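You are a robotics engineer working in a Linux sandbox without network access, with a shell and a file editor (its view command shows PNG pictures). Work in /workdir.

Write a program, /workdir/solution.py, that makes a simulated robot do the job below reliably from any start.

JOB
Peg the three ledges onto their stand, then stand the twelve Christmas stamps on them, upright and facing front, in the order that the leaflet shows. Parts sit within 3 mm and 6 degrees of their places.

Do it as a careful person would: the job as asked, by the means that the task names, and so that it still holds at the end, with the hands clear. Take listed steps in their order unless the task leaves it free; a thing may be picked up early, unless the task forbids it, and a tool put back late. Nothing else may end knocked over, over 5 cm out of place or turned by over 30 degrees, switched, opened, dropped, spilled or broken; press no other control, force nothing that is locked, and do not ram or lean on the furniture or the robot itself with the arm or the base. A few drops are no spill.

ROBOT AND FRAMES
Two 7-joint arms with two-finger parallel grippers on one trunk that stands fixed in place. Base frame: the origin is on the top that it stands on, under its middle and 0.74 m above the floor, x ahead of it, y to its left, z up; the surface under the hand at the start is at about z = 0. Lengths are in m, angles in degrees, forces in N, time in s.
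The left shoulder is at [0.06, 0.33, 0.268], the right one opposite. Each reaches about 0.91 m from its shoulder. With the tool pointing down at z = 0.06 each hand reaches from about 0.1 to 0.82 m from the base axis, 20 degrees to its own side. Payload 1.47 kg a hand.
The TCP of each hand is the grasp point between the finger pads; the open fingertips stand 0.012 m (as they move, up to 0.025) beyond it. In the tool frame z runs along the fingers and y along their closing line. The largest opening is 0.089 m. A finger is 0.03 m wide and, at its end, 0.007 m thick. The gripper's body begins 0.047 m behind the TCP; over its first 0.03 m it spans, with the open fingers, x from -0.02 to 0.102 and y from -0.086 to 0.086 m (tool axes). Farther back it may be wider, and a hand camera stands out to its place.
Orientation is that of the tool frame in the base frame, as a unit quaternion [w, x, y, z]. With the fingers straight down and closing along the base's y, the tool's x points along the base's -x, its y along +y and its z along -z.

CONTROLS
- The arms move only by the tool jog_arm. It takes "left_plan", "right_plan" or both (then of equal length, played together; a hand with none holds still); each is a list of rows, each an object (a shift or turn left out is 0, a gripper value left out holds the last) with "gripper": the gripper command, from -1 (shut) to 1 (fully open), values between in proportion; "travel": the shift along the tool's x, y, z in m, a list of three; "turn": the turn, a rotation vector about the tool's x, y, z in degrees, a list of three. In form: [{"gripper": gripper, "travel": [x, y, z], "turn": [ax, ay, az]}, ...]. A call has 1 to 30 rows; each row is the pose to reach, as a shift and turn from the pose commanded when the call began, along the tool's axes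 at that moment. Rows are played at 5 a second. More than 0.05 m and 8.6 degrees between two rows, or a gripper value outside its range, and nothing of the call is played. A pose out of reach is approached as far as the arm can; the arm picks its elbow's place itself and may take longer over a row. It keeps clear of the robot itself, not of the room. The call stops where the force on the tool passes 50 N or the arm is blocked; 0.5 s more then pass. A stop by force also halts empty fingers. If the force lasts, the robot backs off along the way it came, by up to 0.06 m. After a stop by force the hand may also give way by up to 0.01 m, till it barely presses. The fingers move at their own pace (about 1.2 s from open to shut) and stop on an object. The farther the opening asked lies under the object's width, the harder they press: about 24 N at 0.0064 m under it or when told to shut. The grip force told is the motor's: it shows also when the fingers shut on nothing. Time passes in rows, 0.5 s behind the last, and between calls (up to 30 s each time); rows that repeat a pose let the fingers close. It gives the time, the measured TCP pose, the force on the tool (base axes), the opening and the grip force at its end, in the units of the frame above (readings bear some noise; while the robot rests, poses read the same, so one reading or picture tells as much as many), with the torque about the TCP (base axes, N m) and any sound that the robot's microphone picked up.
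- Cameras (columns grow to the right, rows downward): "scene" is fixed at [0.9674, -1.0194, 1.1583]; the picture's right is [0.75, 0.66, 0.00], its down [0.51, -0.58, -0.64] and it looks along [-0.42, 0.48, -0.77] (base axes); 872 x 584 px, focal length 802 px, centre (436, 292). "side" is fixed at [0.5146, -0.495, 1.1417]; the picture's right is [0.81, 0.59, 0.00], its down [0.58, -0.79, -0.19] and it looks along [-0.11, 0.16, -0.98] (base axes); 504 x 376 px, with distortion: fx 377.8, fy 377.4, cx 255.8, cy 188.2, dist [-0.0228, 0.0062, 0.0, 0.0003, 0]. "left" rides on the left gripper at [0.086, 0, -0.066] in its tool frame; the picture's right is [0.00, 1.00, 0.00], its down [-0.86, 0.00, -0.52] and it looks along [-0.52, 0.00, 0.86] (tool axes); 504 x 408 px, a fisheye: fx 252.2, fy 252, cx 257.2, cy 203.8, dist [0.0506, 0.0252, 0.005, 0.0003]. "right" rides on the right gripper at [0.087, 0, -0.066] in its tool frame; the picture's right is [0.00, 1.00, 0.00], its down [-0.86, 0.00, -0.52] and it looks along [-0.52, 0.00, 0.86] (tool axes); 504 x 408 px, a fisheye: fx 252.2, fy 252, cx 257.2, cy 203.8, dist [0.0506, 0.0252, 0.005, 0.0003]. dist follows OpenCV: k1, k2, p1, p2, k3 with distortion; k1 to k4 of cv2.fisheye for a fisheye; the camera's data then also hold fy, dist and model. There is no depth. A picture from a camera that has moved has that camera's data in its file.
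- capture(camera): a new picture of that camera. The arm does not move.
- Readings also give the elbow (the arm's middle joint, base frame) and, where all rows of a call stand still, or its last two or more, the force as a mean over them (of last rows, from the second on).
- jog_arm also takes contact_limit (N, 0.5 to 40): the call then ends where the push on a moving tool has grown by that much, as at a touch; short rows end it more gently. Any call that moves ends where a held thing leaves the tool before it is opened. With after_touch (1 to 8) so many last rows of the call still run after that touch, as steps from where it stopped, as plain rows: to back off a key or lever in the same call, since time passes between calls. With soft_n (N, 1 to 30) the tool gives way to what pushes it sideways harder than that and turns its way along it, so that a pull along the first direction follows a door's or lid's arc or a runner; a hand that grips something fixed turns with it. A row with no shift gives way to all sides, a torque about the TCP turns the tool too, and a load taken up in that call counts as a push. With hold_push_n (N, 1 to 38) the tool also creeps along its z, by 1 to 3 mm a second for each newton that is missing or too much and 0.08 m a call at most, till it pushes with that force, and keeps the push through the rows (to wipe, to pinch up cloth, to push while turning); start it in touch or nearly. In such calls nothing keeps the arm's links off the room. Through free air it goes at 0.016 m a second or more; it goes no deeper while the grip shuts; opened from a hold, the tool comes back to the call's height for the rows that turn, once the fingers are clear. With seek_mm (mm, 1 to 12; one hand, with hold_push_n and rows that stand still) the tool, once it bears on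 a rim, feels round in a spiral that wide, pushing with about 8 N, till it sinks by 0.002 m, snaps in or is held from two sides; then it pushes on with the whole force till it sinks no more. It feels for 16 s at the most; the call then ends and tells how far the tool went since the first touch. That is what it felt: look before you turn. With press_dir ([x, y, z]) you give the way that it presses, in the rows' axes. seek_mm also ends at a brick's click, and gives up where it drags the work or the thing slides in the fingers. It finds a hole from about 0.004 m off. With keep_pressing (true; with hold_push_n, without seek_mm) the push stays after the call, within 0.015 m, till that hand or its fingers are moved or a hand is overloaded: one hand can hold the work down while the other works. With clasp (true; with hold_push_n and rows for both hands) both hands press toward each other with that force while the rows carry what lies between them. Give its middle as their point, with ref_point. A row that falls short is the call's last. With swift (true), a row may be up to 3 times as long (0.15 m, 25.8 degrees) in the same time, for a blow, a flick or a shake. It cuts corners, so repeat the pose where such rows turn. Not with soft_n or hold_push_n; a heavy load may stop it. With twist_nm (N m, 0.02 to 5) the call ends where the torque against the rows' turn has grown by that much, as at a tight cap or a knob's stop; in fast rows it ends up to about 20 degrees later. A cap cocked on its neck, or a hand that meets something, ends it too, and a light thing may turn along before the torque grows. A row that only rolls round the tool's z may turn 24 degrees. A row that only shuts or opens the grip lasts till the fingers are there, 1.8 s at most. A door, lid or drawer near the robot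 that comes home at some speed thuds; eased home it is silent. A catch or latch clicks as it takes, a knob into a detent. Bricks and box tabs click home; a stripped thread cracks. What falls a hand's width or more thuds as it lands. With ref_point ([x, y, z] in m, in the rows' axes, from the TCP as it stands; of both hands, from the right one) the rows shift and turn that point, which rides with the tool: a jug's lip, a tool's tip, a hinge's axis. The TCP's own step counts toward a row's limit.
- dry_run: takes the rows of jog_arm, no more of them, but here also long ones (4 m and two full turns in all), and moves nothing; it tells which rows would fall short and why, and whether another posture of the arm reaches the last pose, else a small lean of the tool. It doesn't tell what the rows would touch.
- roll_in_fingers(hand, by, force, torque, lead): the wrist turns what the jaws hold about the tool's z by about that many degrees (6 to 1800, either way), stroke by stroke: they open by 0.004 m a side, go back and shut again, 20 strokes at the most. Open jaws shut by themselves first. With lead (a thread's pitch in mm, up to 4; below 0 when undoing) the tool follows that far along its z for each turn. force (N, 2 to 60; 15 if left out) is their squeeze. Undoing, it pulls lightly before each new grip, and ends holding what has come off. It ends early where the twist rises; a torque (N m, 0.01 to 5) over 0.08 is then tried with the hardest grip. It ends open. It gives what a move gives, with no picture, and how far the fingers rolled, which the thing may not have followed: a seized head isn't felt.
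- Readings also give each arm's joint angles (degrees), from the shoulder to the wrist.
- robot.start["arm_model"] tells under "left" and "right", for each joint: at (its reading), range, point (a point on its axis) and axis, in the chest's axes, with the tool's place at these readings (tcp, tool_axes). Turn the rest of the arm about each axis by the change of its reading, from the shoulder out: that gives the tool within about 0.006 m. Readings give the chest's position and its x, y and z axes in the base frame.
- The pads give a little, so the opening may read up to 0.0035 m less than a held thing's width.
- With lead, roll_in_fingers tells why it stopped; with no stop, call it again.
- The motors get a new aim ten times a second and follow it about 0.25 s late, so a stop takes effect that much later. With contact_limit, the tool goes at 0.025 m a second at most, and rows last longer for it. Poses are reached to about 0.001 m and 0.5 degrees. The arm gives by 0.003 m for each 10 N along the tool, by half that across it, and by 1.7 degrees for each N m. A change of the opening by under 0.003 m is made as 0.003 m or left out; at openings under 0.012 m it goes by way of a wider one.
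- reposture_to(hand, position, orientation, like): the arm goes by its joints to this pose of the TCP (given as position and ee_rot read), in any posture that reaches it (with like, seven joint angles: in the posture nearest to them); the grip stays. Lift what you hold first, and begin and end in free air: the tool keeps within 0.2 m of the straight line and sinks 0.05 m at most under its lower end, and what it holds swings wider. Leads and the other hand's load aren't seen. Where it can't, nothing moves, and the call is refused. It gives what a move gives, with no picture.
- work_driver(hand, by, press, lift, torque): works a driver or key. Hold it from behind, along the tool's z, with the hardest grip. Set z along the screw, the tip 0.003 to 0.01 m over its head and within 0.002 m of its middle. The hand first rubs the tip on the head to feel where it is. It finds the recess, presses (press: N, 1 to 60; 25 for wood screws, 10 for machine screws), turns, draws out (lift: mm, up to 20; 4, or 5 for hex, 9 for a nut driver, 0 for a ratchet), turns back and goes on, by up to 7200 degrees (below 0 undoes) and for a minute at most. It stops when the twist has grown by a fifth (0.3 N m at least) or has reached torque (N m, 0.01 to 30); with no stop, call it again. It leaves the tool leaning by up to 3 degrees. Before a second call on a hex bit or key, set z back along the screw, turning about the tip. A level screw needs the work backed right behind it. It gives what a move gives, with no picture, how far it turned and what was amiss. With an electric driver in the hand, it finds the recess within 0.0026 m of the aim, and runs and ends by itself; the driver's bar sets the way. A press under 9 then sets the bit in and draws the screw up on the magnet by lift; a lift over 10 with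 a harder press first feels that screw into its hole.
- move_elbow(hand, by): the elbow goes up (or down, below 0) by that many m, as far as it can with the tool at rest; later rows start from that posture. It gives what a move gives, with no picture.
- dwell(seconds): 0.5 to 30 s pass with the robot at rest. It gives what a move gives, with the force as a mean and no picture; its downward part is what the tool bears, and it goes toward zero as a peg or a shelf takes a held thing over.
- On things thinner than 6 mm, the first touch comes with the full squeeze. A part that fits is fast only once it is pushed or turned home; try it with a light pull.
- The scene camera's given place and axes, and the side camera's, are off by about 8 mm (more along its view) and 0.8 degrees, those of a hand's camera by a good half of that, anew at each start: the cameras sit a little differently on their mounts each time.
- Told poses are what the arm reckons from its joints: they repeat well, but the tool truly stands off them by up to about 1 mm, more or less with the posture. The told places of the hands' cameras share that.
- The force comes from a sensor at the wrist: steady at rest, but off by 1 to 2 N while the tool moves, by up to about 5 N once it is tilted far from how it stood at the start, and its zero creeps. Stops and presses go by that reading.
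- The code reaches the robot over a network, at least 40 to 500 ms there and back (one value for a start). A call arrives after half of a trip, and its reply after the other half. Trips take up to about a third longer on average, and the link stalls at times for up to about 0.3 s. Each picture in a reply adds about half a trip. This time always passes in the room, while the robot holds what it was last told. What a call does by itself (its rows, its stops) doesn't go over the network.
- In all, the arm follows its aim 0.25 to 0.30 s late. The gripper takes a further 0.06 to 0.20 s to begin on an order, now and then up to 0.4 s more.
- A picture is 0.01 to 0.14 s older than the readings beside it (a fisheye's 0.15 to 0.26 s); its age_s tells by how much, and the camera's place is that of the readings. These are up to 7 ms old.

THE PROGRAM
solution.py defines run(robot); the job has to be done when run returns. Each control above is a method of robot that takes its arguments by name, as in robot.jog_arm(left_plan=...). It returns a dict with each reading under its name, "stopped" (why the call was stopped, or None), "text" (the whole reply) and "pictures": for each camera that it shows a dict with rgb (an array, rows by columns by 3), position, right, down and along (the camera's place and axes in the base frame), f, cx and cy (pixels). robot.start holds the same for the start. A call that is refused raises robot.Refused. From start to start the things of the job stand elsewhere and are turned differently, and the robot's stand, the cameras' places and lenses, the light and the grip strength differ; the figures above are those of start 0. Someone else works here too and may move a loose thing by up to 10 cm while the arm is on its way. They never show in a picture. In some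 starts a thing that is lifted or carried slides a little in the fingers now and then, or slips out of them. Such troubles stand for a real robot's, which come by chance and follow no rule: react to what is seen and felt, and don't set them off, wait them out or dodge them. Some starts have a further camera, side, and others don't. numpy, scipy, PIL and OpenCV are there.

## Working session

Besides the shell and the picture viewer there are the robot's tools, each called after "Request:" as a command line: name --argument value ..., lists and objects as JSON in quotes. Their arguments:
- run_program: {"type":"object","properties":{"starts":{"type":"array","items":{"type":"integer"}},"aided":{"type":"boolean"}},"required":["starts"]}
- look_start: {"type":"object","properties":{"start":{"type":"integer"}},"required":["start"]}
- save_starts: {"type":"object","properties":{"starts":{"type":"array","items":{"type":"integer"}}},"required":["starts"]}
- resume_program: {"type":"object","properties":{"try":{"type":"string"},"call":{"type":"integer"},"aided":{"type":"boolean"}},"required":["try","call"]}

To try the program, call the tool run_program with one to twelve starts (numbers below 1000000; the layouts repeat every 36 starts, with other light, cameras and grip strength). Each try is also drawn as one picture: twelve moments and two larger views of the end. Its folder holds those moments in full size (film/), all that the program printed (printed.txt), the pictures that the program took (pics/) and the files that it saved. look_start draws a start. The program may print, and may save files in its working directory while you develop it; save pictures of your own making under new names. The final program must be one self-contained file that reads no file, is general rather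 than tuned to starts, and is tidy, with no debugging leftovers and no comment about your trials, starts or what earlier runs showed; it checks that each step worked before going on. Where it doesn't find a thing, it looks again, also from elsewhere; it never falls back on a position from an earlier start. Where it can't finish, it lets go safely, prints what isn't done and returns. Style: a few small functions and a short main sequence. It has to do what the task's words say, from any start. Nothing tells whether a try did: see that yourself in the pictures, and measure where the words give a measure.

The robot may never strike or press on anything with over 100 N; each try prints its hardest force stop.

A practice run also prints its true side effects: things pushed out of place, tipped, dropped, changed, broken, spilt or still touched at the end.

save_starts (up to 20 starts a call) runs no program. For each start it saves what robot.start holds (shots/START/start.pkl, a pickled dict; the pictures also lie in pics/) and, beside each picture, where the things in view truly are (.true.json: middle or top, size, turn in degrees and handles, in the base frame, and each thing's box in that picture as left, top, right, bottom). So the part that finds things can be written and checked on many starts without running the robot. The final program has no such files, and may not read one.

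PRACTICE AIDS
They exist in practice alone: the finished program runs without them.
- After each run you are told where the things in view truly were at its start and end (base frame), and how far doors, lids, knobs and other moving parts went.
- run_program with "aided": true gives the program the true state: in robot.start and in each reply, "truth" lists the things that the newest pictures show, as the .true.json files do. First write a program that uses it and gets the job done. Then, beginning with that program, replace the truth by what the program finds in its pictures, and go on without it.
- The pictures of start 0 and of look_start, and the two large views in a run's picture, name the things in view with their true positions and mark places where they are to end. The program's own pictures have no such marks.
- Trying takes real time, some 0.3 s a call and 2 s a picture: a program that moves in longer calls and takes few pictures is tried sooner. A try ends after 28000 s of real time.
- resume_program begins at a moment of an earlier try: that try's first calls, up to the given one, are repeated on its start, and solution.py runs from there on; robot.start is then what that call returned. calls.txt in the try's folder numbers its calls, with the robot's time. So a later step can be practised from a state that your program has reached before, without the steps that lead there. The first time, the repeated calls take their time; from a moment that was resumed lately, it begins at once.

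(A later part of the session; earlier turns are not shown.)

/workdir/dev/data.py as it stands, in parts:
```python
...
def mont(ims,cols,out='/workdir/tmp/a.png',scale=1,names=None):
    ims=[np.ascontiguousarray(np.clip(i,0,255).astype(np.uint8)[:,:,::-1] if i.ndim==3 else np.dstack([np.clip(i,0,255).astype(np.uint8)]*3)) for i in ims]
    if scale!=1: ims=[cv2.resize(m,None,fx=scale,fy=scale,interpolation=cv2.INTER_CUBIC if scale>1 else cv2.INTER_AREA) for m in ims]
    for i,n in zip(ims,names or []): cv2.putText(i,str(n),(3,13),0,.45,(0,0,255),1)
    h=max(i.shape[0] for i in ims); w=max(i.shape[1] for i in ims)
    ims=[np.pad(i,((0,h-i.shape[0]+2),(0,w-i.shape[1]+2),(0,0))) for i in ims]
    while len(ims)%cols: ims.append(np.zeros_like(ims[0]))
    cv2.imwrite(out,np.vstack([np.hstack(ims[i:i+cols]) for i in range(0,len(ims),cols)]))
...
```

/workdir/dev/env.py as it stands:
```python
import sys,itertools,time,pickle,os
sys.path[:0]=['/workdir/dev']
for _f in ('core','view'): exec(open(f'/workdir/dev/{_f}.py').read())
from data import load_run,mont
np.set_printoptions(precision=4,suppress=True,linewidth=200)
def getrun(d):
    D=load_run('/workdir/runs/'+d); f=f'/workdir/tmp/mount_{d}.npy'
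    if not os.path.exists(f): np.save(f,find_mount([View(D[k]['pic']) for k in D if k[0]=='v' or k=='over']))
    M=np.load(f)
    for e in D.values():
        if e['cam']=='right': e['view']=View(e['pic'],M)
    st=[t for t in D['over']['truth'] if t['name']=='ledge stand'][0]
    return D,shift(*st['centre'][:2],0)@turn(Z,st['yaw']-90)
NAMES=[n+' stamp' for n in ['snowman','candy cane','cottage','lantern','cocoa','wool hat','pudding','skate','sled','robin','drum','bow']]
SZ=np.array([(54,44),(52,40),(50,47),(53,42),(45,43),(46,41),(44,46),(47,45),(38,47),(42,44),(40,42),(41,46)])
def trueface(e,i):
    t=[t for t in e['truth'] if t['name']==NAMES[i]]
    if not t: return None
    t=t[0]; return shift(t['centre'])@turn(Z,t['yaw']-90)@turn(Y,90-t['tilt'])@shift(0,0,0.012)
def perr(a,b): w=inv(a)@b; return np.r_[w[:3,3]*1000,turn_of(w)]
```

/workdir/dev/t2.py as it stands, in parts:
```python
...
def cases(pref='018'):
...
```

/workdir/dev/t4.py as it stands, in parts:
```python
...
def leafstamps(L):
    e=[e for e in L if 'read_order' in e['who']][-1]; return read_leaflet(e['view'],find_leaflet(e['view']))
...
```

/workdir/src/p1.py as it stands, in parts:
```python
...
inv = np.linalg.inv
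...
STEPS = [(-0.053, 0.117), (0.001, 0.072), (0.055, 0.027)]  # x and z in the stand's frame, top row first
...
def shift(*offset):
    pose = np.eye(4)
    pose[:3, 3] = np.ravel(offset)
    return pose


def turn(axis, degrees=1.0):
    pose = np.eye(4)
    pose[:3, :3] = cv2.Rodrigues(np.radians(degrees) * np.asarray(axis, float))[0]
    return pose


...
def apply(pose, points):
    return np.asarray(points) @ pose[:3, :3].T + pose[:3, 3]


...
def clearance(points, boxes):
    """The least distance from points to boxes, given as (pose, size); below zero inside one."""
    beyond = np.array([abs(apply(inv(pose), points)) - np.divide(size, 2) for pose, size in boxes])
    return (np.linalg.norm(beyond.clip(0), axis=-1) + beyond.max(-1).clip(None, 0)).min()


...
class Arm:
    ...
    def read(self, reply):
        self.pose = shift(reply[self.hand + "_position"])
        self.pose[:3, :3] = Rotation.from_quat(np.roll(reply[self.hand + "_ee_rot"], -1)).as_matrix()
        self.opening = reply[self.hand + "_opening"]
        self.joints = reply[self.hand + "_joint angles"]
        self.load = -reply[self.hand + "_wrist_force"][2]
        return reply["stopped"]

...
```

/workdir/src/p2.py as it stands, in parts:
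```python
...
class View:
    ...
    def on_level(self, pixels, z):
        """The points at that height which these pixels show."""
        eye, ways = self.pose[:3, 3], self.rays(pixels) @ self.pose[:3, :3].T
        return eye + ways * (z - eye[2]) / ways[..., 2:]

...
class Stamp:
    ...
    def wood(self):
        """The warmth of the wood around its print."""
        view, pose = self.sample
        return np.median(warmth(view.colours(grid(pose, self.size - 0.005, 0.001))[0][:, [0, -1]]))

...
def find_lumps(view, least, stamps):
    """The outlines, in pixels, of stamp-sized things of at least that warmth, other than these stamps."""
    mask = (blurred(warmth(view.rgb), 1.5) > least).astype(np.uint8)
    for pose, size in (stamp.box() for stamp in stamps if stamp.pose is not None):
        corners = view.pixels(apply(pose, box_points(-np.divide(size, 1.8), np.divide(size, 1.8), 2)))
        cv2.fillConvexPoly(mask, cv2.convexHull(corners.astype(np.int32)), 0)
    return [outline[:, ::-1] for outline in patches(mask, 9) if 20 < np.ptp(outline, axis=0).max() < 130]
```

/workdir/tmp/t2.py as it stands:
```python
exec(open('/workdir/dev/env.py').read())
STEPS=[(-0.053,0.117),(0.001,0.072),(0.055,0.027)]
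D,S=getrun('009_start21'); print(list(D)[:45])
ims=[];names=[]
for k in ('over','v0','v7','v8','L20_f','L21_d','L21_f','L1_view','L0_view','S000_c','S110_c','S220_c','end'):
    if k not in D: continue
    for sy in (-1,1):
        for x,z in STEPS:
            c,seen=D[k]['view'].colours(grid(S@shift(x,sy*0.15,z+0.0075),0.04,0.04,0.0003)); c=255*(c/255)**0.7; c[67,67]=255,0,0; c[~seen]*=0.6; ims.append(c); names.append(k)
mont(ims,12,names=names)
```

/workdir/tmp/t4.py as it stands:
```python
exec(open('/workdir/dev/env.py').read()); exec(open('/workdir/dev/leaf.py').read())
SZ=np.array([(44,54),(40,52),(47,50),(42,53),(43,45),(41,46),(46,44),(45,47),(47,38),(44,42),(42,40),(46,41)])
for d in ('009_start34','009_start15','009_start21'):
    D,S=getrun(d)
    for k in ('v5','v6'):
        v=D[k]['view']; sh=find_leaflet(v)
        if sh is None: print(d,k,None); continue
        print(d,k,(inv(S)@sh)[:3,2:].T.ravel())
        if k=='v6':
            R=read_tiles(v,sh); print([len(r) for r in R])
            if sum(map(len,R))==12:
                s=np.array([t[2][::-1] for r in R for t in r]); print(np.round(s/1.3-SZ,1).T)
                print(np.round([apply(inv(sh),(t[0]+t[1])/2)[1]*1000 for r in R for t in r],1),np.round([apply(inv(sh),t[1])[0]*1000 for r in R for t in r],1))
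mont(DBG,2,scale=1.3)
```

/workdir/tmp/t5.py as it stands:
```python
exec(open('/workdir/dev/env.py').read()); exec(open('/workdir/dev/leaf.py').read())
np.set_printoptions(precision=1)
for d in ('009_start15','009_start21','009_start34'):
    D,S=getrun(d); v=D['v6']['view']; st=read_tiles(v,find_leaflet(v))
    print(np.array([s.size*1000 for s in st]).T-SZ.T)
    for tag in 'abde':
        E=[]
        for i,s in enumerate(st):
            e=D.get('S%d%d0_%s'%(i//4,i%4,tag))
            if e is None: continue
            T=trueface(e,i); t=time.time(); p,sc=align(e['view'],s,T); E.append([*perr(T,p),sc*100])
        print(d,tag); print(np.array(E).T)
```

```bash
cd /workdir && cat src/p3.py
```

```text
# ---------------------------------------------------------------- the bench

# Hand poses to look from, in the frame of the stand (x to its front) as it was first seen.
FRONT, MIDDLE = tool(0.12, 0, 0.24, 0, -36), tool(0.2, 0, 0.2)
ACROSS = {-1: tool(0.05, -0.08, 0.18, -90, 30), 1: tool(0.06, 0.09, 0.18, 90, 25)}
AT_TRAY = {-1: [tool(0.16, -0.26, 0.16, -60, 15), tool(0.18, -0.26, 0.16, 50, 10), tool(0.14, -0.28, 0.16, 0, 15)],
           1: [tool(0.22, 0.28, 0.16, -40, -15), tool(0.14, 0.28, 0.16, 0, 15)]}
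AT_LEAFLET = [tool(-0.1, -0.33, 0.27, 20, -48), tool(-0.08, -0.36, 0.28, 10, -42), tool(-0.06, -0.28, 0.28, 25, -48)]


class Bench:
    """The right arm, and what it knows of the things on the table."""

    def __init__(self, robot):
        self.robot, self.arm = robot, Arm(robot, "right")
        self.mount = np.eye(4)
        self.table = self.stand = shift(0.29, -0.275, 0)  # where the search for the stand begins
        self.pegged = dict.fromkeys(range(3), False)
        self.leaflet, self.trays, self.ledges, self.stamps = None, {}, [], []
        self.tare, self.trail = 0, []  # the empty hand's load, and its way since it took hold of something

    def boxes(self, but=None):
        boxes = [(self.stand @ shift((x - 0.054) / 2, 0, 0), (x + 0.106, 0.328, 2 * z + 0.03)) for x, z in STEPS]
        boxes += [(tray @ shift(*middle, 0), (*size, 0.066)) for tray in self.trays.values() for middle, size in TRAY_WALLS]
        boxes += [(raised(ledge, LEDGE[2] / 2), LEDGE) for ledge in self.ledges if ledge is not but]
        boxes += [stamp.box() for stamp in self.stamps if stamp.pose is not None and stamp is not but]
        return boxes + ([] if self.leaflet is None else [(self.leaflet @ shift(-0.03, -0.055, 0), (0.3, 0.42, 0.01))])

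    def room(self, hand, opening, width=None, but=None):
        """How far a hand at that pose, as it shuts to `width`, is from the mat and all but one of the things."""
        points = apply(hand, hand_points(opening, width or opening))
        return min(clearance(points, self.boxes(but)), points[:, 2].min() - MAT)

    def travel(self, pose):
        """Swings to a pose in free air, by way of a point before the stand if the direct way is not clear."""
        arm = self.arm
        ends = min(self.room(hand, arm.opening) for hand in (arm.pose, pose))
        for least, via in itertools.product((0.025, 0.01), ([], *([self.table @ tool(0.2, y, 0.22)] for y in (0, -0.2, 0.2)))):
            route = [(stop, arm.posture(stop)) for stop in (*via, pose)]
            if all(joints is not None for _, joints in route):
                legs = itertools.pairwise([arm.joints, *(joints for _, joints in route)])
                way = [arm.forward(joints) for leg in legs for joints in np.linspace(*leg, 12)]
                if min(self.room(hand, arm.opening) for hand in way) > min(least, ends - 0.002):
                    with contextlib.suppress(self.robot.Refused):
                        return [arm.swing(*stop) for stop in route]
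        raise Trouble("the hand has no clear way")

    def look(self, place=None):
        """A picture from where the hand is, or with open fingers from another place."""
        if place is not None:
            self.travel(place)
            self.arm.go(self.arm.aim, FULL_OPENING, rest=2)
        return View(self.robot.capture(camera="right")["pictures"]["right"], self.mount)

    def take(self, hand, width):
        """Goes down to a pose and shuts the fingers on something of that width."""
        self.tare = self.arm.load
        if not self.arm.feel(hand, 4, 0.003):
            raise Trouble("the fingers met something on their way down")
        self.arm.grip(0)
        if abs(self.arm.opening - width) > 0.003:
            raise Trouble("the fingers did not get the right hold")
        self.trail = [self.arm.aim]

    def carry(self, pose, **options):
        self.arm.go(pose, **options)
        self.trail.append(pose)
        if self.arm.opening < 0.015:
            raise Trouble("it slipped out of the fingers")

    def lift(self, height):
        self.carry(raised(self.arm.aim, height), step=0.015)
        if self.arm.load > self.tare + 2.5:
            raise Trouble("something else hangs on it")

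    def set_in(self, pose, rim, tries, limit):
        """Lowers what is held past a rim of that height till it bears; `tries` are shifts aside, each with its slack."""
        arm = self.arm
        for aside, slack in tries:
            aim = shift(*aside, 0) @ pose
            arm.go(raised(aim, rim + 0.005), step=0.01)
            if arm.feel(raised(aim, -0.007), limit, 0.007 + slack):
                if arm.pose[2, 3] < aim[2, 3] - 0.005:
                    raise Trouble("there is nothing under it")
                return
            arm.go(raised(arm.aim, 0.004))
        raise Trouble("it does not go down into its place")

    def let_go(self, away, margin=0.01):
        """Opens the fingers a little and draws them back."""
        self.trail = []
        self.arm.grip(self.arm.opening + margin)
        self.arm.go(shift(away) @ self.arm.aim, step=0.015, rest=3)

    def back_off(self):
        """Puts back what the hand holds where it took it, and lifts the hand clear."""
        arm = self.arm
        arm.go(arm.aim, rest=4)
        if self.trail and arm.opening > 0.015:
            for pose in self.trail[:0:-1]:
                arm.go(pose)
            arm.feel(self.trail[0], 4, 0.003)
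        self.let_go(Z * 0.06)


# ---------------------------------------------------------------- looking round

def first(results, trouble):
    """The first result that is not None."""
    for result in results:
        if result is not None:
            return result
    raise Trouble(trouble)


def glance_at_stand(bench):
    """The stand's rough pose, and the picture from its front that shows it."""
    for offset in ((0, 0, 0), (0, 0, 0.06), (0, 0.12, 0.06), (0, -0.12, 0.06)):
        view = bench.look(bench.stand @ shift(offset) @ FRONT)
        stand = find_stand([view], bench.stand, bench.pegged)
        if stand is not None:
            return stand, view
    raise Trouble("the stand was not found")


def measure_stand(bench):
    """Notes the stand's exact pose from a close look at each of its ends, and gives these pictures."""
    for _ in range(3):
        views = {side: bench.look(bench.stand @ ACROSS[side]) for side in (1, -1)}
        stand = find_stand(views.values(), bench.stand, bench.pegged)
        if stand is not None and near(stand, bench.stand, 0.02):
            bench.stand = stand
            return views
        bench.stand = glance_at_stand(bench)[0]
    raise Trouble("the stand's pegs were not found")


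def read_order(bench, place):
    view = bench.look(bench.table @ place)
    bench.leaflet = find_leaflet(view)
    stamps = [] if bench.leaflet is None else read_leaflet(view, bench.leaflet)
    return stamps if [stamp.row for stamp in stamps] == [0] * 4 + [1] * 4 + [2] * 4 else None


def survey(bench):
    """Finds the stand, sets the camera by a round of pictures, and reads the leaflet."""
    bench.table = bench.stand = glance_at_stand(bench)[0]
    views = {side: [bench.look(bench.table @ place) for place in (ACROSS[side], *AT_TRAY[side])] for side in (1, -1)}
    bench.mount = find_mount(views[1] + views[-1], bench.table @ shift(0.12, 0, TRAY_FLOOR + THICKNESS))
    bench.stamps = first((read_order(bench, place) for place in AT_LEAFLET), "the leaflet could not be read")
    for side, (_, *over) in views.items():
        for view in over:
            view.pose = view.told @ bench.mount
        note_tray(bench, side, over)
    measure_stand(bench)


def note_tray(bench, side, views):
    """Notes where the tray on that side is, and the stamps in it."""
    guess = bench.trays.get(side, bench.table @ shift(0.12, side * 0.3, 0))
    tray = find_tray(views, guess)
    if tray is not None:
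        bench.trays[side] = guess = tray
    for view in views:
        note_stamps(bench, view, guess, 0.17)


def note_stamps(bench, view, middle, reach):
    """Notes the stamps that lie face up around a point of the table."""
    for stamp in bench.stamps:
        if not stamp.stands:
            pose = stamp.seek(view, raised(middle, TRAY_FLOOR + THICKNESS), reach, range(0, 360, 15), FLAT)
            if pose is not None:
                in_tray = any(all(abs((inv(tray) @ pose)[:2, 3]) < (0.14, 0.095)) for tray in bench.trays.values())
                stamp.pose = stamp.align(view, raised(pose, 0 if in_tray else MAT - TRAY_FLOOR), FLAT)[0]


def hunt(bench, stamp):
    """Looks over the table till the stamp is found."""
    stamp.pose = None
    for side in sorted((-1, 0, 1), key=lambda side: abs((inv(bench.table) @ bench.arm.pose)[1, 3] - side * 0.3)):
        if side:
            note_tray(bench, side, [bench.look(bench.table @ place) for place in AT_TRAY[side]])
        else:
            note_stamps(bench, bench.look(bench.table @ MIDDLE), bench.table @ shift(0.2, 0, 0), 0.22)
        if stamp.pose is not None:
            return
    raise Trouble("it was not found")


# ---------------------------------------------------------------- the ledges

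LEDGE_GRASP = pinch(LEDGE[0], 0, -0.01, 0.011, -90, 40)
PEG_TRIES = [(aside, 0.003) for aside in ((0, 0), (-0.0015, 0), (0.0015, 0), (0, -0.0015), (0, 0.0015))]


def draw_forward(bench, ledge):
    """Draws a ledge away from its neighbour, with the shut fingers behind its front lip."""
    arm, hand = bench.arm, ledge @ pinch(0, 0, 0, LEDGE_FLOOR, -90)
    bench.travel(raised(hand, 0.07))
    arm.go(raised(hand, 0.008), 0, rest=5)
    arm.feel(raised(hand, -0.005), 3, 0.01)
    arm.go(shift(ledge[:3, 0] * 0.02) @ arm.aim, step=0.003, hold_push_n=2)
    arm.go(raised(arm.aim, 0.07))


def choose_ledge(bench):
    """The ledge nearest to the stand that has room for the fingers, and the opening for it."""
    for _ in range(3):
        bench.ledges = first((find_ledges(bench.look(bench.table @ place), bench.table @ shift(0.2, 0, 0)) or None
                              for place in (MIDDLE, raised(MIDDLE, 0.08), shift(0.06, 0, 0.05) @ MIDDLE)), "no ledge was found")
        bench.ledges.sort(key=lambda ledge: ledge[0, 3])
        for opening, ledge in itertools.product(LEDGE[0] + np.array([0.014, 0.007]), bench.ledges):
            if bench.room(ledge @ LEDGE_GRASP, opening, LEDGE[0], ledge) > 0.001:
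                return ledge, opening
        draw_forward(bench, bench.ledges[-1])
    raise Trouble("the fingers have no room at any ledge")


def pick_ledge(bench):
    arm, (ledge, opening) = bench.arm, choose_ledge(bench)
    hand = ledge @ LEDGE_GRASP
    bench.travel(raised(hand, 0.1))
    arm.go(raised(hand, 0.025), opening, rest=4)
    if not shows(bench.look(), darkness, HOLES[0], 1, ledge, 0.003):
        raise Trouble("the ledge has moved")
    bench.take(hand, LEDGE[0])
    if not shows(bench.look(), darkness, HOLES[0], 1, ledge, 0.003):
        raise Trouble("the ledge has moved")


def shows(view, feature, mark, enough, pose, reach):
    """Whether a mark of the thing at that pose is within reach of its place."""
    found, score = search(marks_in([view], feature, [mark], enough), pose, 2 * reach, 0.0004, [0])
    return score > 0.25 and near(found, pose, reach)


def peg_ledge(bench, row):
    arm, (x, z) = bench.arm, STEPS[row]
    pick_ledge(bench)
    seat = bench.stand @ shift(x, 0, z) @ LEDGE_GRASP
    bench.lift(0.02)
    bench.carry(raised(arm.aim, seat[2, 3] + 0.03 - arm.aim[2, 3]))
    bench.carry(shift(0.036, 0, 0.03) @ seat, rest=3)
    view = bench.look()
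    if not shows(view, darkness, HOLES[0], 1, arm.pose @ inv(LEDGE_GRASP), 0.008):
        raise Trouble("the ledge has slid in the fingers")
    if not shows(view, warmth, pegs({row: False})[0], 0.1, bench.stand, 0.007):
        raise Trouble("the stand has moved")
    bench.carry(raised(seat, 0.023), step=0.015)
    bench.set_in(seat, PEG_TIP + 0.003, PEG_TRIES, 5)
    bench.let_go(Z * 0.05)
    arm.go(shift(0.1 - x, 0, 0) @ arm.aim)


def ledge_is_on(bench, row):
    bench.pegged.pop(row, None)
    views, (x, z) = measure_stand(bench), STEPS[row]
    bench.pegged[row] = all(shows_tip(view, bench.stand @ shift(x, side * PEG_Y, z + PEG_TIP)) for side, view in views.items())
    return bench.pegged[row]


# ---------------------------------------------------------------- the stamps

LIP_TRIES = [((x, 0), slack) for slack in (0.001, 0.002) for x in (0, -0.002, 0.002)]


def standing_grasp(stamp):
    """The hold by the sides, from the front and above, with which a stamp is stood on its ledge."""
    height, width = stamp.size
    return pinch(width, height / 2 - 0.0196, 0, -0.0115, 0, 45)


def can_take(bench, stamp, hand, opening, width):
    way = [raised(hand, height) for height in (0, 0.02, 0.045, 0.07)]
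    return all(bench.room(pose, opening, width, stamp) > 0.001 for pose in way) and bench.arm.reaches(way[0], way[-1])


def pick_stamp(bench, stamp, grasp, width, opening):
    """Takes hold of a lying stamp after a last close look; gives a picture of it in the fingers."""
    bench.travel(raised(stamp.pose @ grasp, 0.07))
    bench.arm.go(raised(stamp.pose @ grasp, 0.03), opening, rest=4)
    confirm(stamp, bench.look())
    bench.arm.go(raised(stamp.pose @ grasp, 0.025))
    bench.take(stamp.pose @ grasp, width)
    view = bench.look()
    confirm(stamp, view)
    return view


def confirm(stamp, view):
    pose = stamp.seek(view, stamp.pose, 0.005, [0], FLAT)
    if pose is None or not near(pose, stamp.pose, 0.006, 6):
        raise Trouble("it has moved")
    stamp.pose = pose


def free_spot(bench, stamp, grasp):
    """A pose on the mat to which this grasp can bring the stamp and from which it can be stood."""
    for y, heading in itertools.product((0, -0.08, 0.08), (90, -90, 45, -45)):
        pose = bench.table @ shift(0.2, y, MAT + THICKNESS) @ turn(Z, heading)
        if all(can_take(bench, stamp, pose @ hold, 0.075, 0.04) for hold in (grasp, standing_grasp(stamp))):
            return pose
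    return None


def bring_out(bench, stamp):
    """Lays a stamp that is badly placed for the standing grasp on the free mat before the stand."""
    for margin, tilt, quarter in itertools.product((0.016, 0.006), (0, 20), range(4)):
        width = stamp.size[1 - quarter % 2]
        grasp = pinch(width, 0, 0, -0.014, 90 * quarter, tilt)
        spot = free_spot(bench, stamp, grasp) if can_take(bench, stamp, stamp.pose @ grasp, width + margin, width) else None
        if spot is not None:
            pick_stamp(bench, stamp, grasp, width, width + margin)
            stamp.pose = None
            bench.lift(0.07)
            bench.travel(raised(spot @ grasp, 0.07))
            bench.trail = [spot @ grasp]
            bench.carry(raised(spot @ grasp, 0.012))
            bench.arm.feel(raised(spot @ grasp, -0.004), 2, 0.008)
            bench.let_go(Z * 0.06)
            return
    raise Trouble("the fingers have no room at it")


def opening_for(bench, stamp):
    """The opening with which the standing grasp can take the stamp as it lies, or None."""
    for opening in stamp.size[1] + np.array([0.016, 0.008]):
        if abs(heading_of(stamp.pose)) < 100 and can_take(bench, stamp, stamp.pose @ standing_grasp(stamp), opening, stamp.size[1]):
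            return opening
    return None


def stand_stamp(bench, stamp):
    arm, place = bench.arm, stamp.place(bench.stand)
    if stamp.pose is None:
        hunt(bench, stamp)
    for _ in range(3):
        if opening_for(bench, stamp) is None:
            bring_out(bench, stamp)
            hunt(bench, stamp)
    opening = first([opening_for(bench, stamp)], "the fingers have no room at it")
    view = pick_stamp(bench, stamp, standing_grasp(stamp), stamp.size[1], opening)
    held, grasp = Stamp(stamp.row, stamp.column, stamp.size, (view, stamp.pose)), inv(stamp.pose) @ arm.pose
    bench.lift(0.05)
    bench.carry(tool(*arm.aim[:3, 3], heading_of(stamp.pose), 15))
    for y in (np.clip((inv(bench.stand) @ arm.aim)[1, 3], -0.17, 0.17), (inv(bench.stand) @ place)[1, 3]):
        bench.carry(bench.stand @ tool(0.16, y, 0.085, 0, 15))
    for offset, guard in (((-0.03, 0, 0.06), {}), ((-0.014, 0, 0), {"contact_limit": 6})):
        bench.carry(place @ shift(offset) @ grasp, rest=2, **guard)
        view = bench.look()
        pose = held.seek(view, arm.pose @ inv(grasp), 0.008, [0], HELD)
        if pose is None or not near(arm.pose, pose @ standing_grasp(stamp), 0.015, 12):
            raise Trouble("it has slid in the fingers")
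        grasp = inv(held.align(view, pose, HELD, 0.0004)[0]) @ arm.pose
    bench.set_in(place @ grasp, LEDGE[2] - LEDGE_FLOOR, LIP_TRIES, 2)
    bench.let_go(arm.aim[:3, 2] * -0.05)
    arm.go(arm.aim @ shift(0, 0, -0.05))


def stamp_is_on(bench, stamp):
    stand, view = glance_at_stand(bench)
    if not near(stand, bench.stand, 0.006, 2):
        bench.stand = stand
        measure_stand(bench)
    for other in bench.stamps:
        if other.stands or other is stamp:
            place = other.place(bench.stand)
            pose = other.seek(view, place, 0.006, [0], (1, 2))
            other.stands = pose is not None and near(pose, place, 0.008)
            other.pose = place if other.stands else None
    return stamp.stands


# ---------------------------------------------------------------- the job

def persist(bench, step, is_done, thing, attempts):
    """Tries a step till its check holds; after trouble, the hand is first made safe."""
    for _ in range(attempts):
        try:
            step(bench, thing)
        except (Trouble, bench.robot.Refused) as trouble:
            print(f"{step.__name__} {thing}: {trouble}")
            bench.back_off()
        if is_done(bench, thing):
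            return True
    return False


def run(robot):
    bench, left = Bench(robot), Arm(robot, "left")
    try:
        left.go(shift(0.36, 0.5, 0.34) @ turn(Z, 45) @ shift(-left.aim[:3, 3]) @ left.aim, step=0.04)
        survey(bench)
        for row in (2, 1, 0):
            if not persist(bench, peg_ledge, ledge_is_on, row, 5):
                raise Trouble(f"ledge {row + 1} is not on its pegs")
        bench.ledges = []
        for stamp in bench.stamps * 2:
            if not stamp.stands:
                persist(bench, stand_stamp, stamp_is_on, stamp, 2)
    except (Trouble, robot.Refused) as trouble:
        print(f"Stopped: {trouble}")
    for stamp in bench.stamps:
        if not stamp.stands:
            print(f"Not done: {stamp}")
```

```bash
cd /workdir && cat dev/debug.py; cat dev/x_drop.py dev/x_drop1.py dev/x_drop2.py; cat dev/env2.py; ls dev runs
```

```text
# ================================================================ development log
import json as _json, sys as _sys, time as _time
np.set_printoptions(precision=2, suppress=True, linewidth=220)
_LOG, _T = [], {}
_print0, _F = print, open('dbg.txt', 'w')
def print(*a):
    _print0(*a, file=_F, flush=True)
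    if not str(a[0]).startswith('  '): _print0('[pic %d]' % len(_LOG), *a)
_NAMES = [n + ' stamp' for n in ['snowman', 'candy cane', 'cottage', 'lantern', 'cocoa', 'wool hat', 'pudding', 'skate', 'sled', 'robin', 'drum', 'bow']]
def _chain(n=2):
    f, out = _sys._getframe(n), []
    while f and f.f_code.co_name not in ('run', '_run0'):
        if not f.f_code.co_name.startswith(('_', '<')) and f.f_code.co_name not in ('first', 'persist'): out.append(f.f_code.co_name)
        f = f.f_back
    return '/'.join(out[::-1])
def _pe(a, b): w = inv(a) @ b; return np.r_[w[:3, 3] * 1000, turn_of(w)]
class _Proxy:
    def __init__(s, robot): s._r = robot; s.start = robot.start; s.Refused = robot.Refused; s.n = 0; s.last = robot.start; s.bench = None
    def __getattr__(s, name):
        def call(**k):
            s.n += 1
            r = getattr(s._r, name)(**k)
            if name == 'capture':
                b = s.bench
                _LOG.append(dict(tag='%03d' % len(_LOG), who=_chain(), call=s.n, truth=r.get('truth'), pose=b.arm.pose.tolist(), aim=b.arm.aim.tolist(), opening=b.arm.opening, cam=k['camera'], mount=b.mount.tolist(), stand=b.stand.tolist()))
                _json.dump(_LOG, open('log.json', 'w'))
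                print('  [pic %03d call %d] %s' % (len(_LOG) - 1, s.n, _LOG[-1]['who']))
                new = {}
                for t in r.get('truth') or []: new.setdefault(t['name'], []).append(t)
                for nme, ts in new.items():
                    if len(ts) == 1 and nme != 'stamp ledge' and nme in _T and (np.linalg.norm(np.subtract(ts[0]['centre'], _T[nme][0]['centre'])) > 0.0015 or abs(ts[0]['tilt'] - _T[nme][0]['tilt']) > 2) and np.linalg.norm(np.subtract(ts[0]['centre'], b.arm.pose[:3, 3])) > 0.035:
                        print('    TRUTH', nme, _T[nme][0]['centre'], '->', ts[0]['centre'], ts[0]['yaw'], ts[0]['tilt'])
                _T.update(new)
            elif 'right_position' in r:
                s.last = r
                extra = [l[:150] for l in r['text'].split('\n') if not l.startswith(('left', 'right', 'chest', 't:')) and 'as much as was asked' not in l]
                print('  (%d t=%.0f %s %s) %s F%s o=%.4f q%s %s %s' % (s.n, r['t'], name[:4], _chain(), np.array(r['right_position']) * 1000, r['right_wrist_force'], r['right_opening'], np.round(r['right_joint angles']).astype(int), 'TOUCH' if r['stopped'] and "row's line" in r['stopped'] else '', extra or ''))
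            return r
        return call
_init0 = Bench.__init__
def _init(self, robot): _init0(self, robot); robot.bench = self; _T['bench'] = self
Bench.__init__ = _init
_seek0 = Stamp.seek
def _seek(self, view, guess, reach, turns, free):
    p = _seek0(self, view, guess, reach, turns, free); t = _T.get(_NAMES[self.row * 4 + self.column]); e = ''
    if p is not None and t:
        t = t[0]; e = _pe(shift(t['centre']) @ turn(Z, t['yaw'] - 90) @ turn(Y, 90 - t['tilt']) @ shift(0, 0, 0.012), p)
    if _sys._getframe(1).f_code.co_name == 'stamp_is_on' and p is not None and _T['like'] > 0.85: return p
    if reach < 0.05 or p is not None: print('    seek', self, 'like %.2f' % _T.get('like', 0), None if p is None else _pe(guess, p), 'err', e)
    return p
Stamp.seek = _seek
_align0 = Stamp.align
def _align(self, *a): r = _align0(self, *a); _T['like'] = r[1]; return r
Stamp.align = _align
_search0 = search
def search(c, pose, reach, cell, turns):
    r = _search0(c, pose, reach, cell, turns); w = _sys._getframe(1).f_code.co_name
    if w not in ('seek',): print('    search', w, _pe(pose, r[0])[[0, 1, 5]], 'score %.2f' % r[1])
    return r
_fs0 = find_stand
def find_stand(*a):
    p = _fs0(*a); t = _T.get('ledge stand')
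    if p is not None and t: print('    STAND err', _pe(shift(*t[0]['centre'][:2], 0) @ turn(Z, t[0]['yaw'] - 90), p)[[0, 1, 5]])
    return p
_st0 = shows_tip
def shows_tip(view, peg):
    red = view.colours(grid(peg, (0.024, 0.024), 0.001))[0][..., 0]; off = np.hypot(*np.mgrid[-12:13, -12:13])
    print('    tip', np.percentile(red[(off > 9) & (off < 12)], 90), np.median(red[off < 3])); return _st0(view, peg)
_si0 = Bench.set_in
def _set_in(self, pose, *a):
    _si0(self, pose, *a); print('    SETIN', (self.arm.pose[:3, 3] - pose[:3, 3]) * 1000)
Bench.set_in = _set_in
_run0 = run
def run(robot):
    t0 = _time.process_time(); _run0(_Proxy(robot)); print('END cpu', _time.process_time() - t0)

# ---- experiment: drop every stamp somewhere on its way, and take pictures of it
import random as _random
_DROP = dict(left=None)
_ga0 = _Proxy.__getattr__
def _ga(s, name):
    f = _ga0(s, name)
    if name != 'jog_arm': return f
    def call(**k):
        rows = k.get('right_plan')
        if rows and _DROP['left'] is not None and s.bench.trail and _DROP.get('from', 'carry') in _chain():
            if _DROP['left'] < len(rows):
                n = _DROP['left']; _DROP['left'] = None
                g = 2 * (s.bench.arm.opening + 0.005) / FULL_OPENING - 1
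                rows = [dict(r) for r in rows[:n + 3]]
                for r in rows[n:]: r['gripper'] = g
                r = f(right_plan=rows); p = apply(inv(s.bench.stand), r['right_position']) * 1000
                r = dict(f(right_plan=[{'gripper': g}, {'gripper': -1}, {'gripper': -1}])); r['stopped'] = 'INJECTED drop at %s tilt %.0f' % (p.round(), np.degrees(np.arcsin(s.bench.arm.pose[0, 2])))
                return r
            _DROP['left'] -= len(rows)
        return f(**k)
    return call
_Proxy.__getattr__ = _ga
def _closeups(bench, c, dist=0.19):
    for h, tl in ((0, 15), (60, -10), (-60, -10)):
        cam = turn(Z, h) @ turn(Y, -tl) @ turn(X, 180)
        pose = shift(c) @ cam @ shift(-0.086, 0, 0.066) @ shift(0.52 * dist, 0, -0.86 * dist)
        try: bench.look(pose)
        except Trouble as e: print('   no view', h, e)
def _run0(robot):
    bench, left = Bench(robot), Arm(robot, "left")
    left.go(shift(0.36, 0.5, 0.34) @ turn(Z, 45) @ shift(-left.aim[:3, 3]) @ left.aim, step=0.04)
    survey(bench)
    for row in (2, 1, 0): persist(bench, peg_ledge, ledge_is_on, row, 5)
    bench.ledges = []
    rnd = _random.Random(int(robot.start['right_position'][0] * 1e6) + int(robot.start['pictures']['right']['rgb'].sum()))
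    for i, stamp in enumerate(bench.stamps):
        if stamp.pose is None: continue
        _DROP['left'] = rnd.randint(3, 30) if i % 3 == 0 else rnd.randint(15, 45) if i % 3 == 1 else None
        try: stand_stamp(bench, stamp); _DROP['left'] = None; stamp_is_on(bench, stamp); continue
        except (Trouble, robot.Refused) as t: why = str(t)
        _DROP['left'] = None
        try:
            bench.back_off(); stamp_is_on(bench, stamp); bench.look(bench.table @ MIDDLE)
            side = 1 if (inv(bench.table) @ shift(_T[_NAMES[i]][0]['centre']))[1, 3] > 0 else -1
            note_tray(bench, side, [bench.look(bench.table @ place) for place in AT_TRAY[side]])
            t = _T[_NAMES[i]][0]; c = apply(inv(bench.stand), t['centre']); print(i, why[9:60], 'LANDED', (c * 1000).round(), t['yaw'], t['tilt'], 'found' if stamp.pose is not None else '')
            if c[2] < 0: continue
            stamp.pose = shift(t['centre']) @ turn(Z, t['yaw'] - 90) @ turn(Y, 90 - t['tilt']) @ shift(0, 0, 0.012)
            _closeups(bench, t['centre'])
        except (Trouble, robot.Refused) as t: print('after', t)
def _run0(robot):
    bench, left = Bench(robot), Arm(robot, "left")
    left.go(shift(0.36, 0.5, 0.34) @ turn(Z, 45) @ shift(-left.aim[:3, 3]) @ left.aim, step=0.04)
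    survey(bench)
    rnd = _random.Random(int(robot.start['right_position'][0] * 1e6) + int(robot.start['pictures']['right']['rgb'].sum()))
    first_row = rnd.choice((2, 1, 1, 0, 0))
    for row in (2, 1, 0):
        if row <= first_row:
            _DROP['left'] = rnd.randint(2, (11, 19, 26)[2 - row])
            try: peg_ledge(bench, row); why = 'no drop'
            except Trouble as t: why = str(t); bench.back_off()
            _DROP['left'] = None
            on = ledge_is_on(bench, row); bench.look(bench.table @ FRONT); v = bench.look(bench.table @ MIDDLE)
            found = find_ledges(v, bench.table @ shift(0.2, 0, 0))
            print(row, why[9:60], 'on' if on else '', len(found), [(*(apply(inv(bench.stand), t['centre']) * 1000).round().astype(int).tolist(), t['yaw'], t['tilt']) for t in _T['stamp ledge']])
            if on: continue
            if len(found) < row + 1: return
        persist(bench, peg_ledge, ledge_is_on, row, 3)
import sys,time,pickle,os,json,glob
sys.path[:0]=['/workdir/dev']
for _f in ('p1','p2','p3'):
    if os.path.exists(f'/workdir/src/{_f}.py'): exec(compile(open(f'/workdir/src/{_f}.py').read(),_f,'exec'))
from data import load_run,mont
np.set_printoptions(precision=2,suppress=True,linewidth=200)
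def getrun(d):
    D=load_run('/workdir/runs/'+d); M=np.load(f'/workdir/tmp/mount_{d}.npy')
    for e in D.values():
        if e['cam']=='right': e['view']=View(e['pic'],M)
    st=[t for t in D['over']['truth'] if t['name']=='ledge stand'][0]
    return D,shift(*st['centre'][:2],0)@turn(Z,st['yaw']-90)
NAMES=[n+' stamp' for n in ['snowman','candy cane','cottage','lantern','cocoa','wool hat','pudding','skate','sled','robin','drum','bow']]
SZ=np.array([(54,44),(52,40),(50,47),(53,42),(45,43),(46,41),(44,46),(47,45),(38,47),(42,44),(40,42),(41,46)])
def trueface(e,i):
    t=[t for t in e['truth'] if t['name']==NAMES[i]]
    if not t: return None
    t=t[0]; return shift(t['centre'])@turn(Z,t['yaw']-90)@turn(Y,90-t['tilt'])@shift(0,0,0.012)
def perr(a,b): w=inv(a)@b; return np.r_[w[:3,3]*1000,turn_of(w)]
def draw(view,boxes,top=True):
    im=view.rgb.astype(np.uint8).copy()
    for P,s in boxes:
        c=np.array([(-1,-1,1),(-1,1,1),(1,1,1),(1,-1,1),(-1,-1,1)])*np.divide(s,2)
        pts=np.vstack([np.linspace(a,b,12) for a,b in zip(c,c[1:])])
        for u in view.pixels(apply(P,pts)): cv2.circle(im,(int(round(u[0])),int(round(u[1]))),1,(255,0,0),-1)
    return im
def run2(d):
    d=sorted(glob.glob('/workdir/runs/'+d+'*'))[0]; D=load_run(d); M=np.array(list(D.values())[-1]['mount'])
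    for e in D.values():
        e['view']=View(e['pic'],M); e['stand']=np.array(e['stand']); e['M']=M
        st=[t for t in e['truth'] or [] if t['name']=='ledge stand']
        if st: e['S']=shift(*st[0]['centre'][:2],0)@turn(Z,st[0]['yaw']-90)
    return list(D.values())
dev:
cam0.py
core.py
data.py
debug.py
e1.py
e2.py
e3.py
e4.py
e5.py
env.py
env2.py
fin.py
leaf.py
lib0.py
marks.py
sim0.py
stat.py
t1.py
t2.py
t3.py
t4.py
t5.py
view.py
x_drop.py
x_drop1.py
x_drop2.py

runs:
003_start27
004_start0
005_start2
006_start2
007_start2
008_start2
009_start15
009_start21
009_start34
010_start34
011_start34
012_start34
013_start34
014_start34
015_start34
016_start1
016_start10
016_start11
016_start12
016_start13
016_start3
016_start4
016_start5
016_start6
016_start7
016_start8
016_start9
017_start14
017_start16
017_start17
017_start18
017_start19
017_start23
018_start18
018_start20
018_start22
018_start24
018_start25
018_start26
019_start0
019_start28
019_start29
019_start30
019_start31
019_start32
019_start33
019_start35
```

View /workdir/start0/pics/000_scene.png

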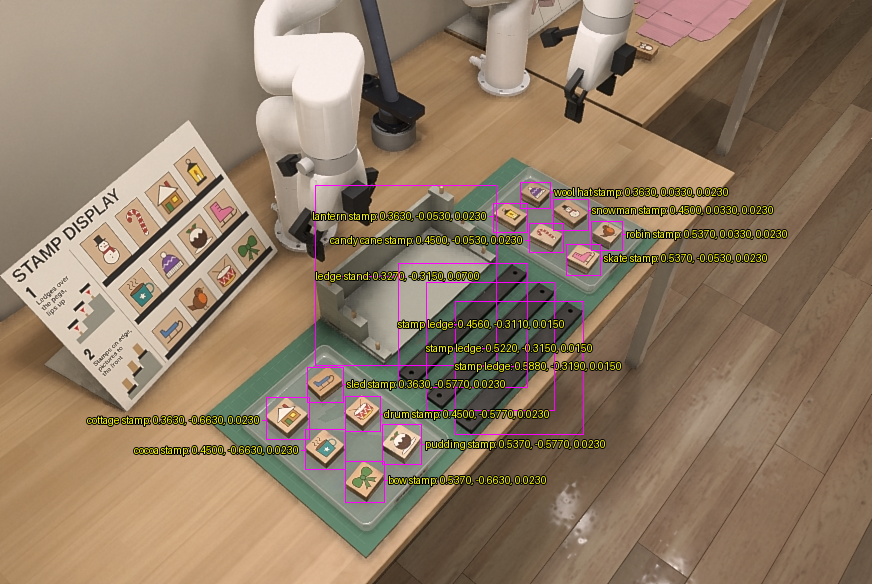

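```bash
cd /workdir && cat dev/t2.py dev/t4.py dev/t5.py dev/data.py dev/stat.py dev/fin.py; ls runs/018_start18 runs/018_start18/film
```

```text
exec(open('/workdir/dev/env2.py').read())
import re
def cases(pref='018'):
    out=[]
    for d in sorted(glob.glob('/workdir/runs/%s_*'%pref)):
        L=run2(os.path.basename(d))
        for m in re.finditer(r'\[pic (\d+)\] (\d+) (.*) LANDED \[(.*)\] (\S+) (\S+)',open(d+'/printed.txt').read()):
            n,i=int(m[1]),int(m[2]); ks=[]
            while n+len(ks)<len(L) and L[n+len(ks)]['who']=='look' and len(ks)<3: ks.append(n+len(ks))
            out.append(dict(d=os.path.basename(d),n=n,i=i,ks=ks,L=L,at=np.array(m[4].split(),float),yaw=float(m[5]),tilt=float(m[6])))
    return out
if __name__=='__main__':
    C=cases(); ims=[];names=[]
    for c in C:
        if c['at'][2] in (19,23): continue
        for k in c['ks'][:3]:
            e=c['L'][k]; t=[t for t in e['truth'] if t['name']==NAMES[c['i']]]
            u=e['view'].pixels(t[0]['centre']) if t else np.array([257,204])
            ims.append(cv2.getRectSubPix(e['pic']['rgb'],(170,150),tuple(map(float,u)))); names.append('%s.%d %d'%(c['d'][9:],k,c['i']))
    mont(ims,9,names=names)
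__name__='x'
exec(open('/workdir/dev/t2.py').read())
def align(self, views, pose, free, cell=0.001):
    def look(view, pose):
        values = shades(view, pose, self.size - 0.008, cell)
        values = (values - values.mean((0, 1))).ravel()
        return values / (np.linalg.norm(values) + 1e-9)
    def looks(pose): return np.concatenate([look(view, pose) for view in views])
    steps, sample = np.eye(6)[list(free)] * 600 * cell, np.tile(look(*self.sample), len(views))
    for _ in range(30):
        slopes = np.transpose([looks(pose @ nudge(step)) - looks(pose @ nudge(-step)) for step in steps]) / 2
        change = np.linalg.lstsq(slopes, sample - looks(pose), rcond=None)[0] @ steps
        pose = pose @ nudge(change.clip(-3, 3))
        if abs(change).max() < 0.03: break
    return pose, looks(pose) @ sample / len(views)
def facing(view,pose):
    eye=apply(inv(pose),view.pose[:3,3]); return eye[2]/np.linalg.norm(eye)
def spot(self, views, point, top=3):
    sample=shades(*self.sample, self.size - 0.008, 0.0015)
    found=[]
    for view in views:
        def chart_at(frame, span, cell): return cv2.matchTemplate(shades(view, frame, self.size - 0.008 + span, cell), sample, cv2.TM_CCOEFF_NORMED)
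        eye=view.pose[:3,3]-point
        frame=shift(point+eye/np.linalg.norm(eye)*0.012); frame[:3,:3]=Rotation.align_vectors(eye,Z)[0].as_matrix()
        planes=[frame@turn(Z,a)@turn(Y,lean) for lean,step in ((0,360),(35,60),(55,30)) for a in range(0,360,step)]
        c=sorted((search(chart_at,p,0.025,0.0015,range(0,360,15)) for p in planes),key=lambda r:-r[1])[:top]
        for p,s in c:
            p,l=align(self,[view],p,range(6))
            if l>0.7:
                vs=[v for v in views if facing(v,p)>0.4] or [view]
                q,l2=align(self,vs,p,range(6)); found.append((l2,len(vs),l,s,q))
    return found
def leafstamps(L):
    e=[e for e in L if 'read_order' in e['who']][-1]; return read_leaflet(e['view'],find_leaflet(e['view']))
def drawbox(view,P,size,im=None):
    im=view.rgb.astype(np.uint8).copy() if im is None else im
    c=box_points((-size[0]/2,-size[1]/2,-THICKNESS),(size[0]/2,size[1]/2,0),2); u=view.pixels(apply(P,c))
    for a in range(8):
        for b in (1,2,4):
            if a&b==0: cv2.line(im,tuple(u[a].round().astype(int).tolist()),tuple(u[a|b].round().astype(int).tolist()),(0,255,255) if (a&1 and (a|b)&1) else (0,90,255),1)
    return im
if len(sys.argv)>1:
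    C=cases(); ims=[];names=[]; rng=np.random.default_rng(0); SS={}
    for c in C:
        if c['at'][2] in (19,23) or not c['ks']: continue
        L=c['L']; st=SS.setdefault(c['d'],None) or leafstamps(L); SS[c['d']]=st; s=st[c['i']]
        t=[t for k in c['ks'] for t in L[k]['truth'] if t['name']==NAMES[c['i']]]
        if not t: continue
        t=t[0]; views=[L[k]['view'] for k in c['ks']]; t0=time.time()
        F=spot(s,views,np.array(t['centre'])+rng.uniform(-.012,.012,3))
        F.sort(key=lambda f:-(f[0]-0.6)*f[1]**.5)
        print(c['d'][9:],c['ks'][0],'%.0fs'%(time.time()-t0),' | '.join('%.2f/%d (%.2f %.2f) e%.0f t%.0f'%(*f[:4],np.linalg.norm(apply(f[4],[0,0,-.012])-t['centre'])*1000,np.degrees(np.arccos(f[4][2,2]))) for f in F[:6]))
        for v in views:
            im=drawbox(v,F[0][4],s.size) if F else v.rgb.astype(np.uint8)
            ims.append(cv2.getRectSubPix(im,(170,150),tuple(map(float,v.pixels(t['centre']))))); names.append('%s.%d'%(c['d'][9:],c['ks'][0]))
    mont(ims,9,names=names)
__name__='x'; sys_argv=None
import sys; sys.argv=sys.argv[:1]
exec(open('/workdir/dev/t4.py').read())
C=cases(); SS={}; ims=[]; names=[]
for c in C:
    L=c['L']; st=SS.setdefault(c['d'],None) or leafstamps(L); SS[c['d']]=st; s=st[c['i']]
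    ks=[k for k in range(c['n']-1,c['n']-7,-1)]; ks=ks[:[L[k]['who'].startswith('stamp_is_on') for k in ks].index(True)+1]
    T={}
    for e in L[:c['n']+3]:
        for t in e['truth']: T[t['name']]=t
    for i,o in enumerate(st):
        t=T[NAMES[i]]; o.pose=shift(t['centre'])@turn(Z,t['yaw']-90)@turn(Y,90-t['tilt'])@shift(0,0,0.012) if i!=c['i'] else None
    tc=np.array(T[NAMES[c['i']]]['centre']); out=[]; S=L[c['n']-1]['stand']
    boxes=[(S @ shift((x - 0.054) / 2, 0, 0), (x + 0.106, 0.328, 2 * z + 0.03)) for x, z in STEPS]
    for k in ks:
        v=L[k]['view']; pts=[]
        for o in find_lumps(v,s.wood()-0.05,st):
            m=(o.min(0)+o.max(0))/2
            way=v.on_level(m,np.arange(0.19,0.02,-0.004)[:,None]) if 0 else [v.on_level(m,z) for z in np.arange(0.19,0.02,-0.004)]
            p=next((p for p in way if clearance([p],boxes)<0.01),way[-1]); q=apply(inv(S),p)
            if -0.08<q[0]<0.3 and abs(q[1])<0.42: pts.append(p)
        d=sorted(np.linalg.norm(p-tc)*1000 for p in pts)
        out.append('%s%s'%('%.0f'%d[0] if d and d[0]<40 else '-','+%d'%sum(x>=40 for x in d) if sum(x>=40 for x in d) else ''))
    print(c['d'][9:],c['n'],c['at'],'wood %.2f'%s.wood(),out[::-1])
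import json,glob,cv2,numpy as np
def load_run(d):
    """tag -> log entry with the picture dict under 'pic'"""
    log=json.load(open(d+'/log.json')); files=[f for f in sorted(glob.glob(d+'/pics/*.json')) if '/000_' not in f and 'true' not in f]
    assert len(files)==len(log),(len(files),len(log)); out={}
    for e,f in zip(log,files):
        pic=json.load(open(f)); pic['rgb']=cv2.imread(f[:-4]+'png')[:,:,::-1].copy(); e['pic']=pic; e['file']=f[:-4]+'png'
        for k in ('pose','aim'): e[k]=np.array(e[k])
        t=e['tag']
        while t in out: t+='+'
        out[t]=e
    return out
def mont(ims,cols,out='/workdir/tmp/a.png',scale=1,names=None):
    ims=[np.ascontiguousarray(np.clip(i,0,255).astype(np.uint8)[:,:,::-1] if i.ndim==3 else np.dstack([np.clip(i,0,255).astype(np.uint8)]*3)) for i in ims]
    if scale!=1: ims=[cv2.resize(m,None,fx=scale,fy=scale,interpolation=cv2.INTER_CUBIC if scale>1 else cv2.INTER_AREA) for m in ims]
    for i,n in zip(ims,names or []): cv2.putText(i,str(n),(3,13),0,.45,(0,0,255),1)
    h=max(i.shape[0] for i in ims); w=max(i.shape[1] for i in ims)
    ims=[np.pad(i,((0,h-i.shape[0]+2),(0,w-i.shape[1]+2),(0,0))) for i in ims]
    while len(ims)%cols: ims.append(np.zeros_like(ims[0]))
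    cv2.imwrite(out,np.vstack([np.hstack(ims[i:i+cols]) for i in range(0,len(ims),cols)]))
if __name__=='__main__':
    import sys
    D=load_run(sys.argv[1]); n=sys.argv[4:]
    if not n: print(list(D))
    else: mont([D[k]['pic']['rgb'] for k in n],int(sys.argv[2]),scale=float(sys.argv[3]),names=n)
import sys,re,glob,numpy as np
np.set_printoptions(precision=1,suppress=True,linewidth=220)
num=lambda s:[float(x) for x in re.findall(r'-?\d+\.?\d*',s)]
for d in sorted(glob.glob('/workdir/runs/'+sys.argv[1]+'*')):
    L=open(d+'/dbg.txt').read().split('\n'); print('==',d[14:])
    S=np.array([num(l) for l in L if 'SETIN' in l]).reshape(-1,3); print('  setin z',S[:,2],' moved',[(i,tuple(s[:2].round(1).tolist())) for i,s in enumerate(S) if abs(s[:2]).max()>1.1])
    who=''
    for l in L:
        m=re.match(r'  \[pic (\d+) call \d+\] (.*)',l)
        if m: pic,who=m.groups()
        if 'seek' in l and who=='stand_stamp/look' and 'None' not in l:
            v=num(l.split('[')[1].split(']')[0]); 
            if abs(v[0])>1.5 or abs(v[2])>2.5 or abs(v[4])>4: print('  slide',pic,l.strip())
        if 'search shows' in l and who=='peg_ledge/look':
            pass
        if 'STAND err' in l and 'measure' in who: print('  st',np.array(num(l)),end='')
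    print()
import sys; exec(open('/workdir/dev/env2.py').read())
def final(d):
    d=glob.glob('/workdir/runs/'+d+'*')[0]; log=json.load(open(d+'/log.json')); T={}; L={}
    for e in log:
        for t in e['truth'] or []:
            T[t['name']]=t
        ls=[t for t in e['truth'] or [] if t['name']=='stamp ledge']
        if len(ls)==3: L=ls
    st=T['ledge stand']; S=shift(*st['centre'][:2],0)@turn(Z,st['yaw']-90)
    print(st, perr(S,np.array(log[-1]['stand'])))
    for l in L: print('ledge',apply(inv(S),l['centre'])*1000,l['yaw'],l['tilt'])
    for i,n in enumerate(NAMES):
        t=T[n]; print(n.ljust(18),apply(inv(S),t['centre'])*1000-[STEPS[i//4][0]*1000,(i%4-1.5)*71,STEPS[i//4][1]*1000+12+SZ[i][0]/2],t['yaw'],t['tilt'])
final(sys.argv[1])
runs/018_start18:
calls.txt
dbg.txt
film
film.png
log.json
pics
printed.txt
solution.py

runs/018_start18/film:
00_0s.png
01_26s.png
02_92s.png
03_117s.png
04_174s.png
05_217s.png
06_304s.png
07_397s.png
08_546s.png
09_694s.png
10_908s.png
11_988s.png
```

```bash
cd /workdir && cat > dev/t6.py <<'EOF'
__name__='x'
import sys; ARG=sys.argv[1:]; sys.argv=sys.argv[:1]
exec(open('/workdir/dev/t4.py').read())
C=cases(); SS={}; ims=[]; names=[]
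for c in C[::5]:
    L=c['L']; st=SS.setdefault(c['d'],None) or leafstamps(L); SS[c['d']]=st; s=st[c['i']]
    ks=[k for k in range(c['n']-1,c['n']-7,-1)]; ks=ks[:[L[k]['who'].startswith('stamp_is_on') for k in ks].index(True)+1]
    T={}
    for e in L[:c['n']+3]:
        for t in e['truth']: T[t['name']]=t
    for i,o in enumerate(st):
        t=T[NAMES[i]]; o.pose=shift(t['centre'])@turn(Z,t['yaw']-90)@turn(Y,90-t['tilt'])@shift(0,0,0.012) if i!=c['i'] else None
    tc=np.array(T[NAMES[c['i']]]['centre']); S=L[c['n']-1]['stand']
    boxes=[(S @ shift((x - 0.054) / 2, 0, 0), (x + 0.106, 0.328, 2 * z + 0.03)) for x, z in STEPS]
    for k in ks[::-1][:3]:
        v=L[k]['view']; im=v.rgb.astype(np.uint8).copy()
        for o in find_lumps(v,s.wood()-0.05,st):
            m=(o.min(0)+o.max(0))/2
            way=[v.on_level(m,z) for z in np.arange(0.19,0.02,-0.004)]
            p=next((p for p in way if clearance([p],boxes)<0.01),way[-1]); q=apply(inv(S),p)
            if -0.08<q[0]<0.3 and abs(q[1])<0.42: cv2.polylines(im,[np.ascontiguousarray(o)],True,(0,255,0) if np.linalg.norm(p-tc)<0.04 else (255,0,255),2)
        ims.append(im); names.append('%s.%d'%(c['d'][9:],k))
mont(ims[:24],6,scale=0.6,names=names)
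EOF
python dev/t6.py
```

```text
(no output)
```

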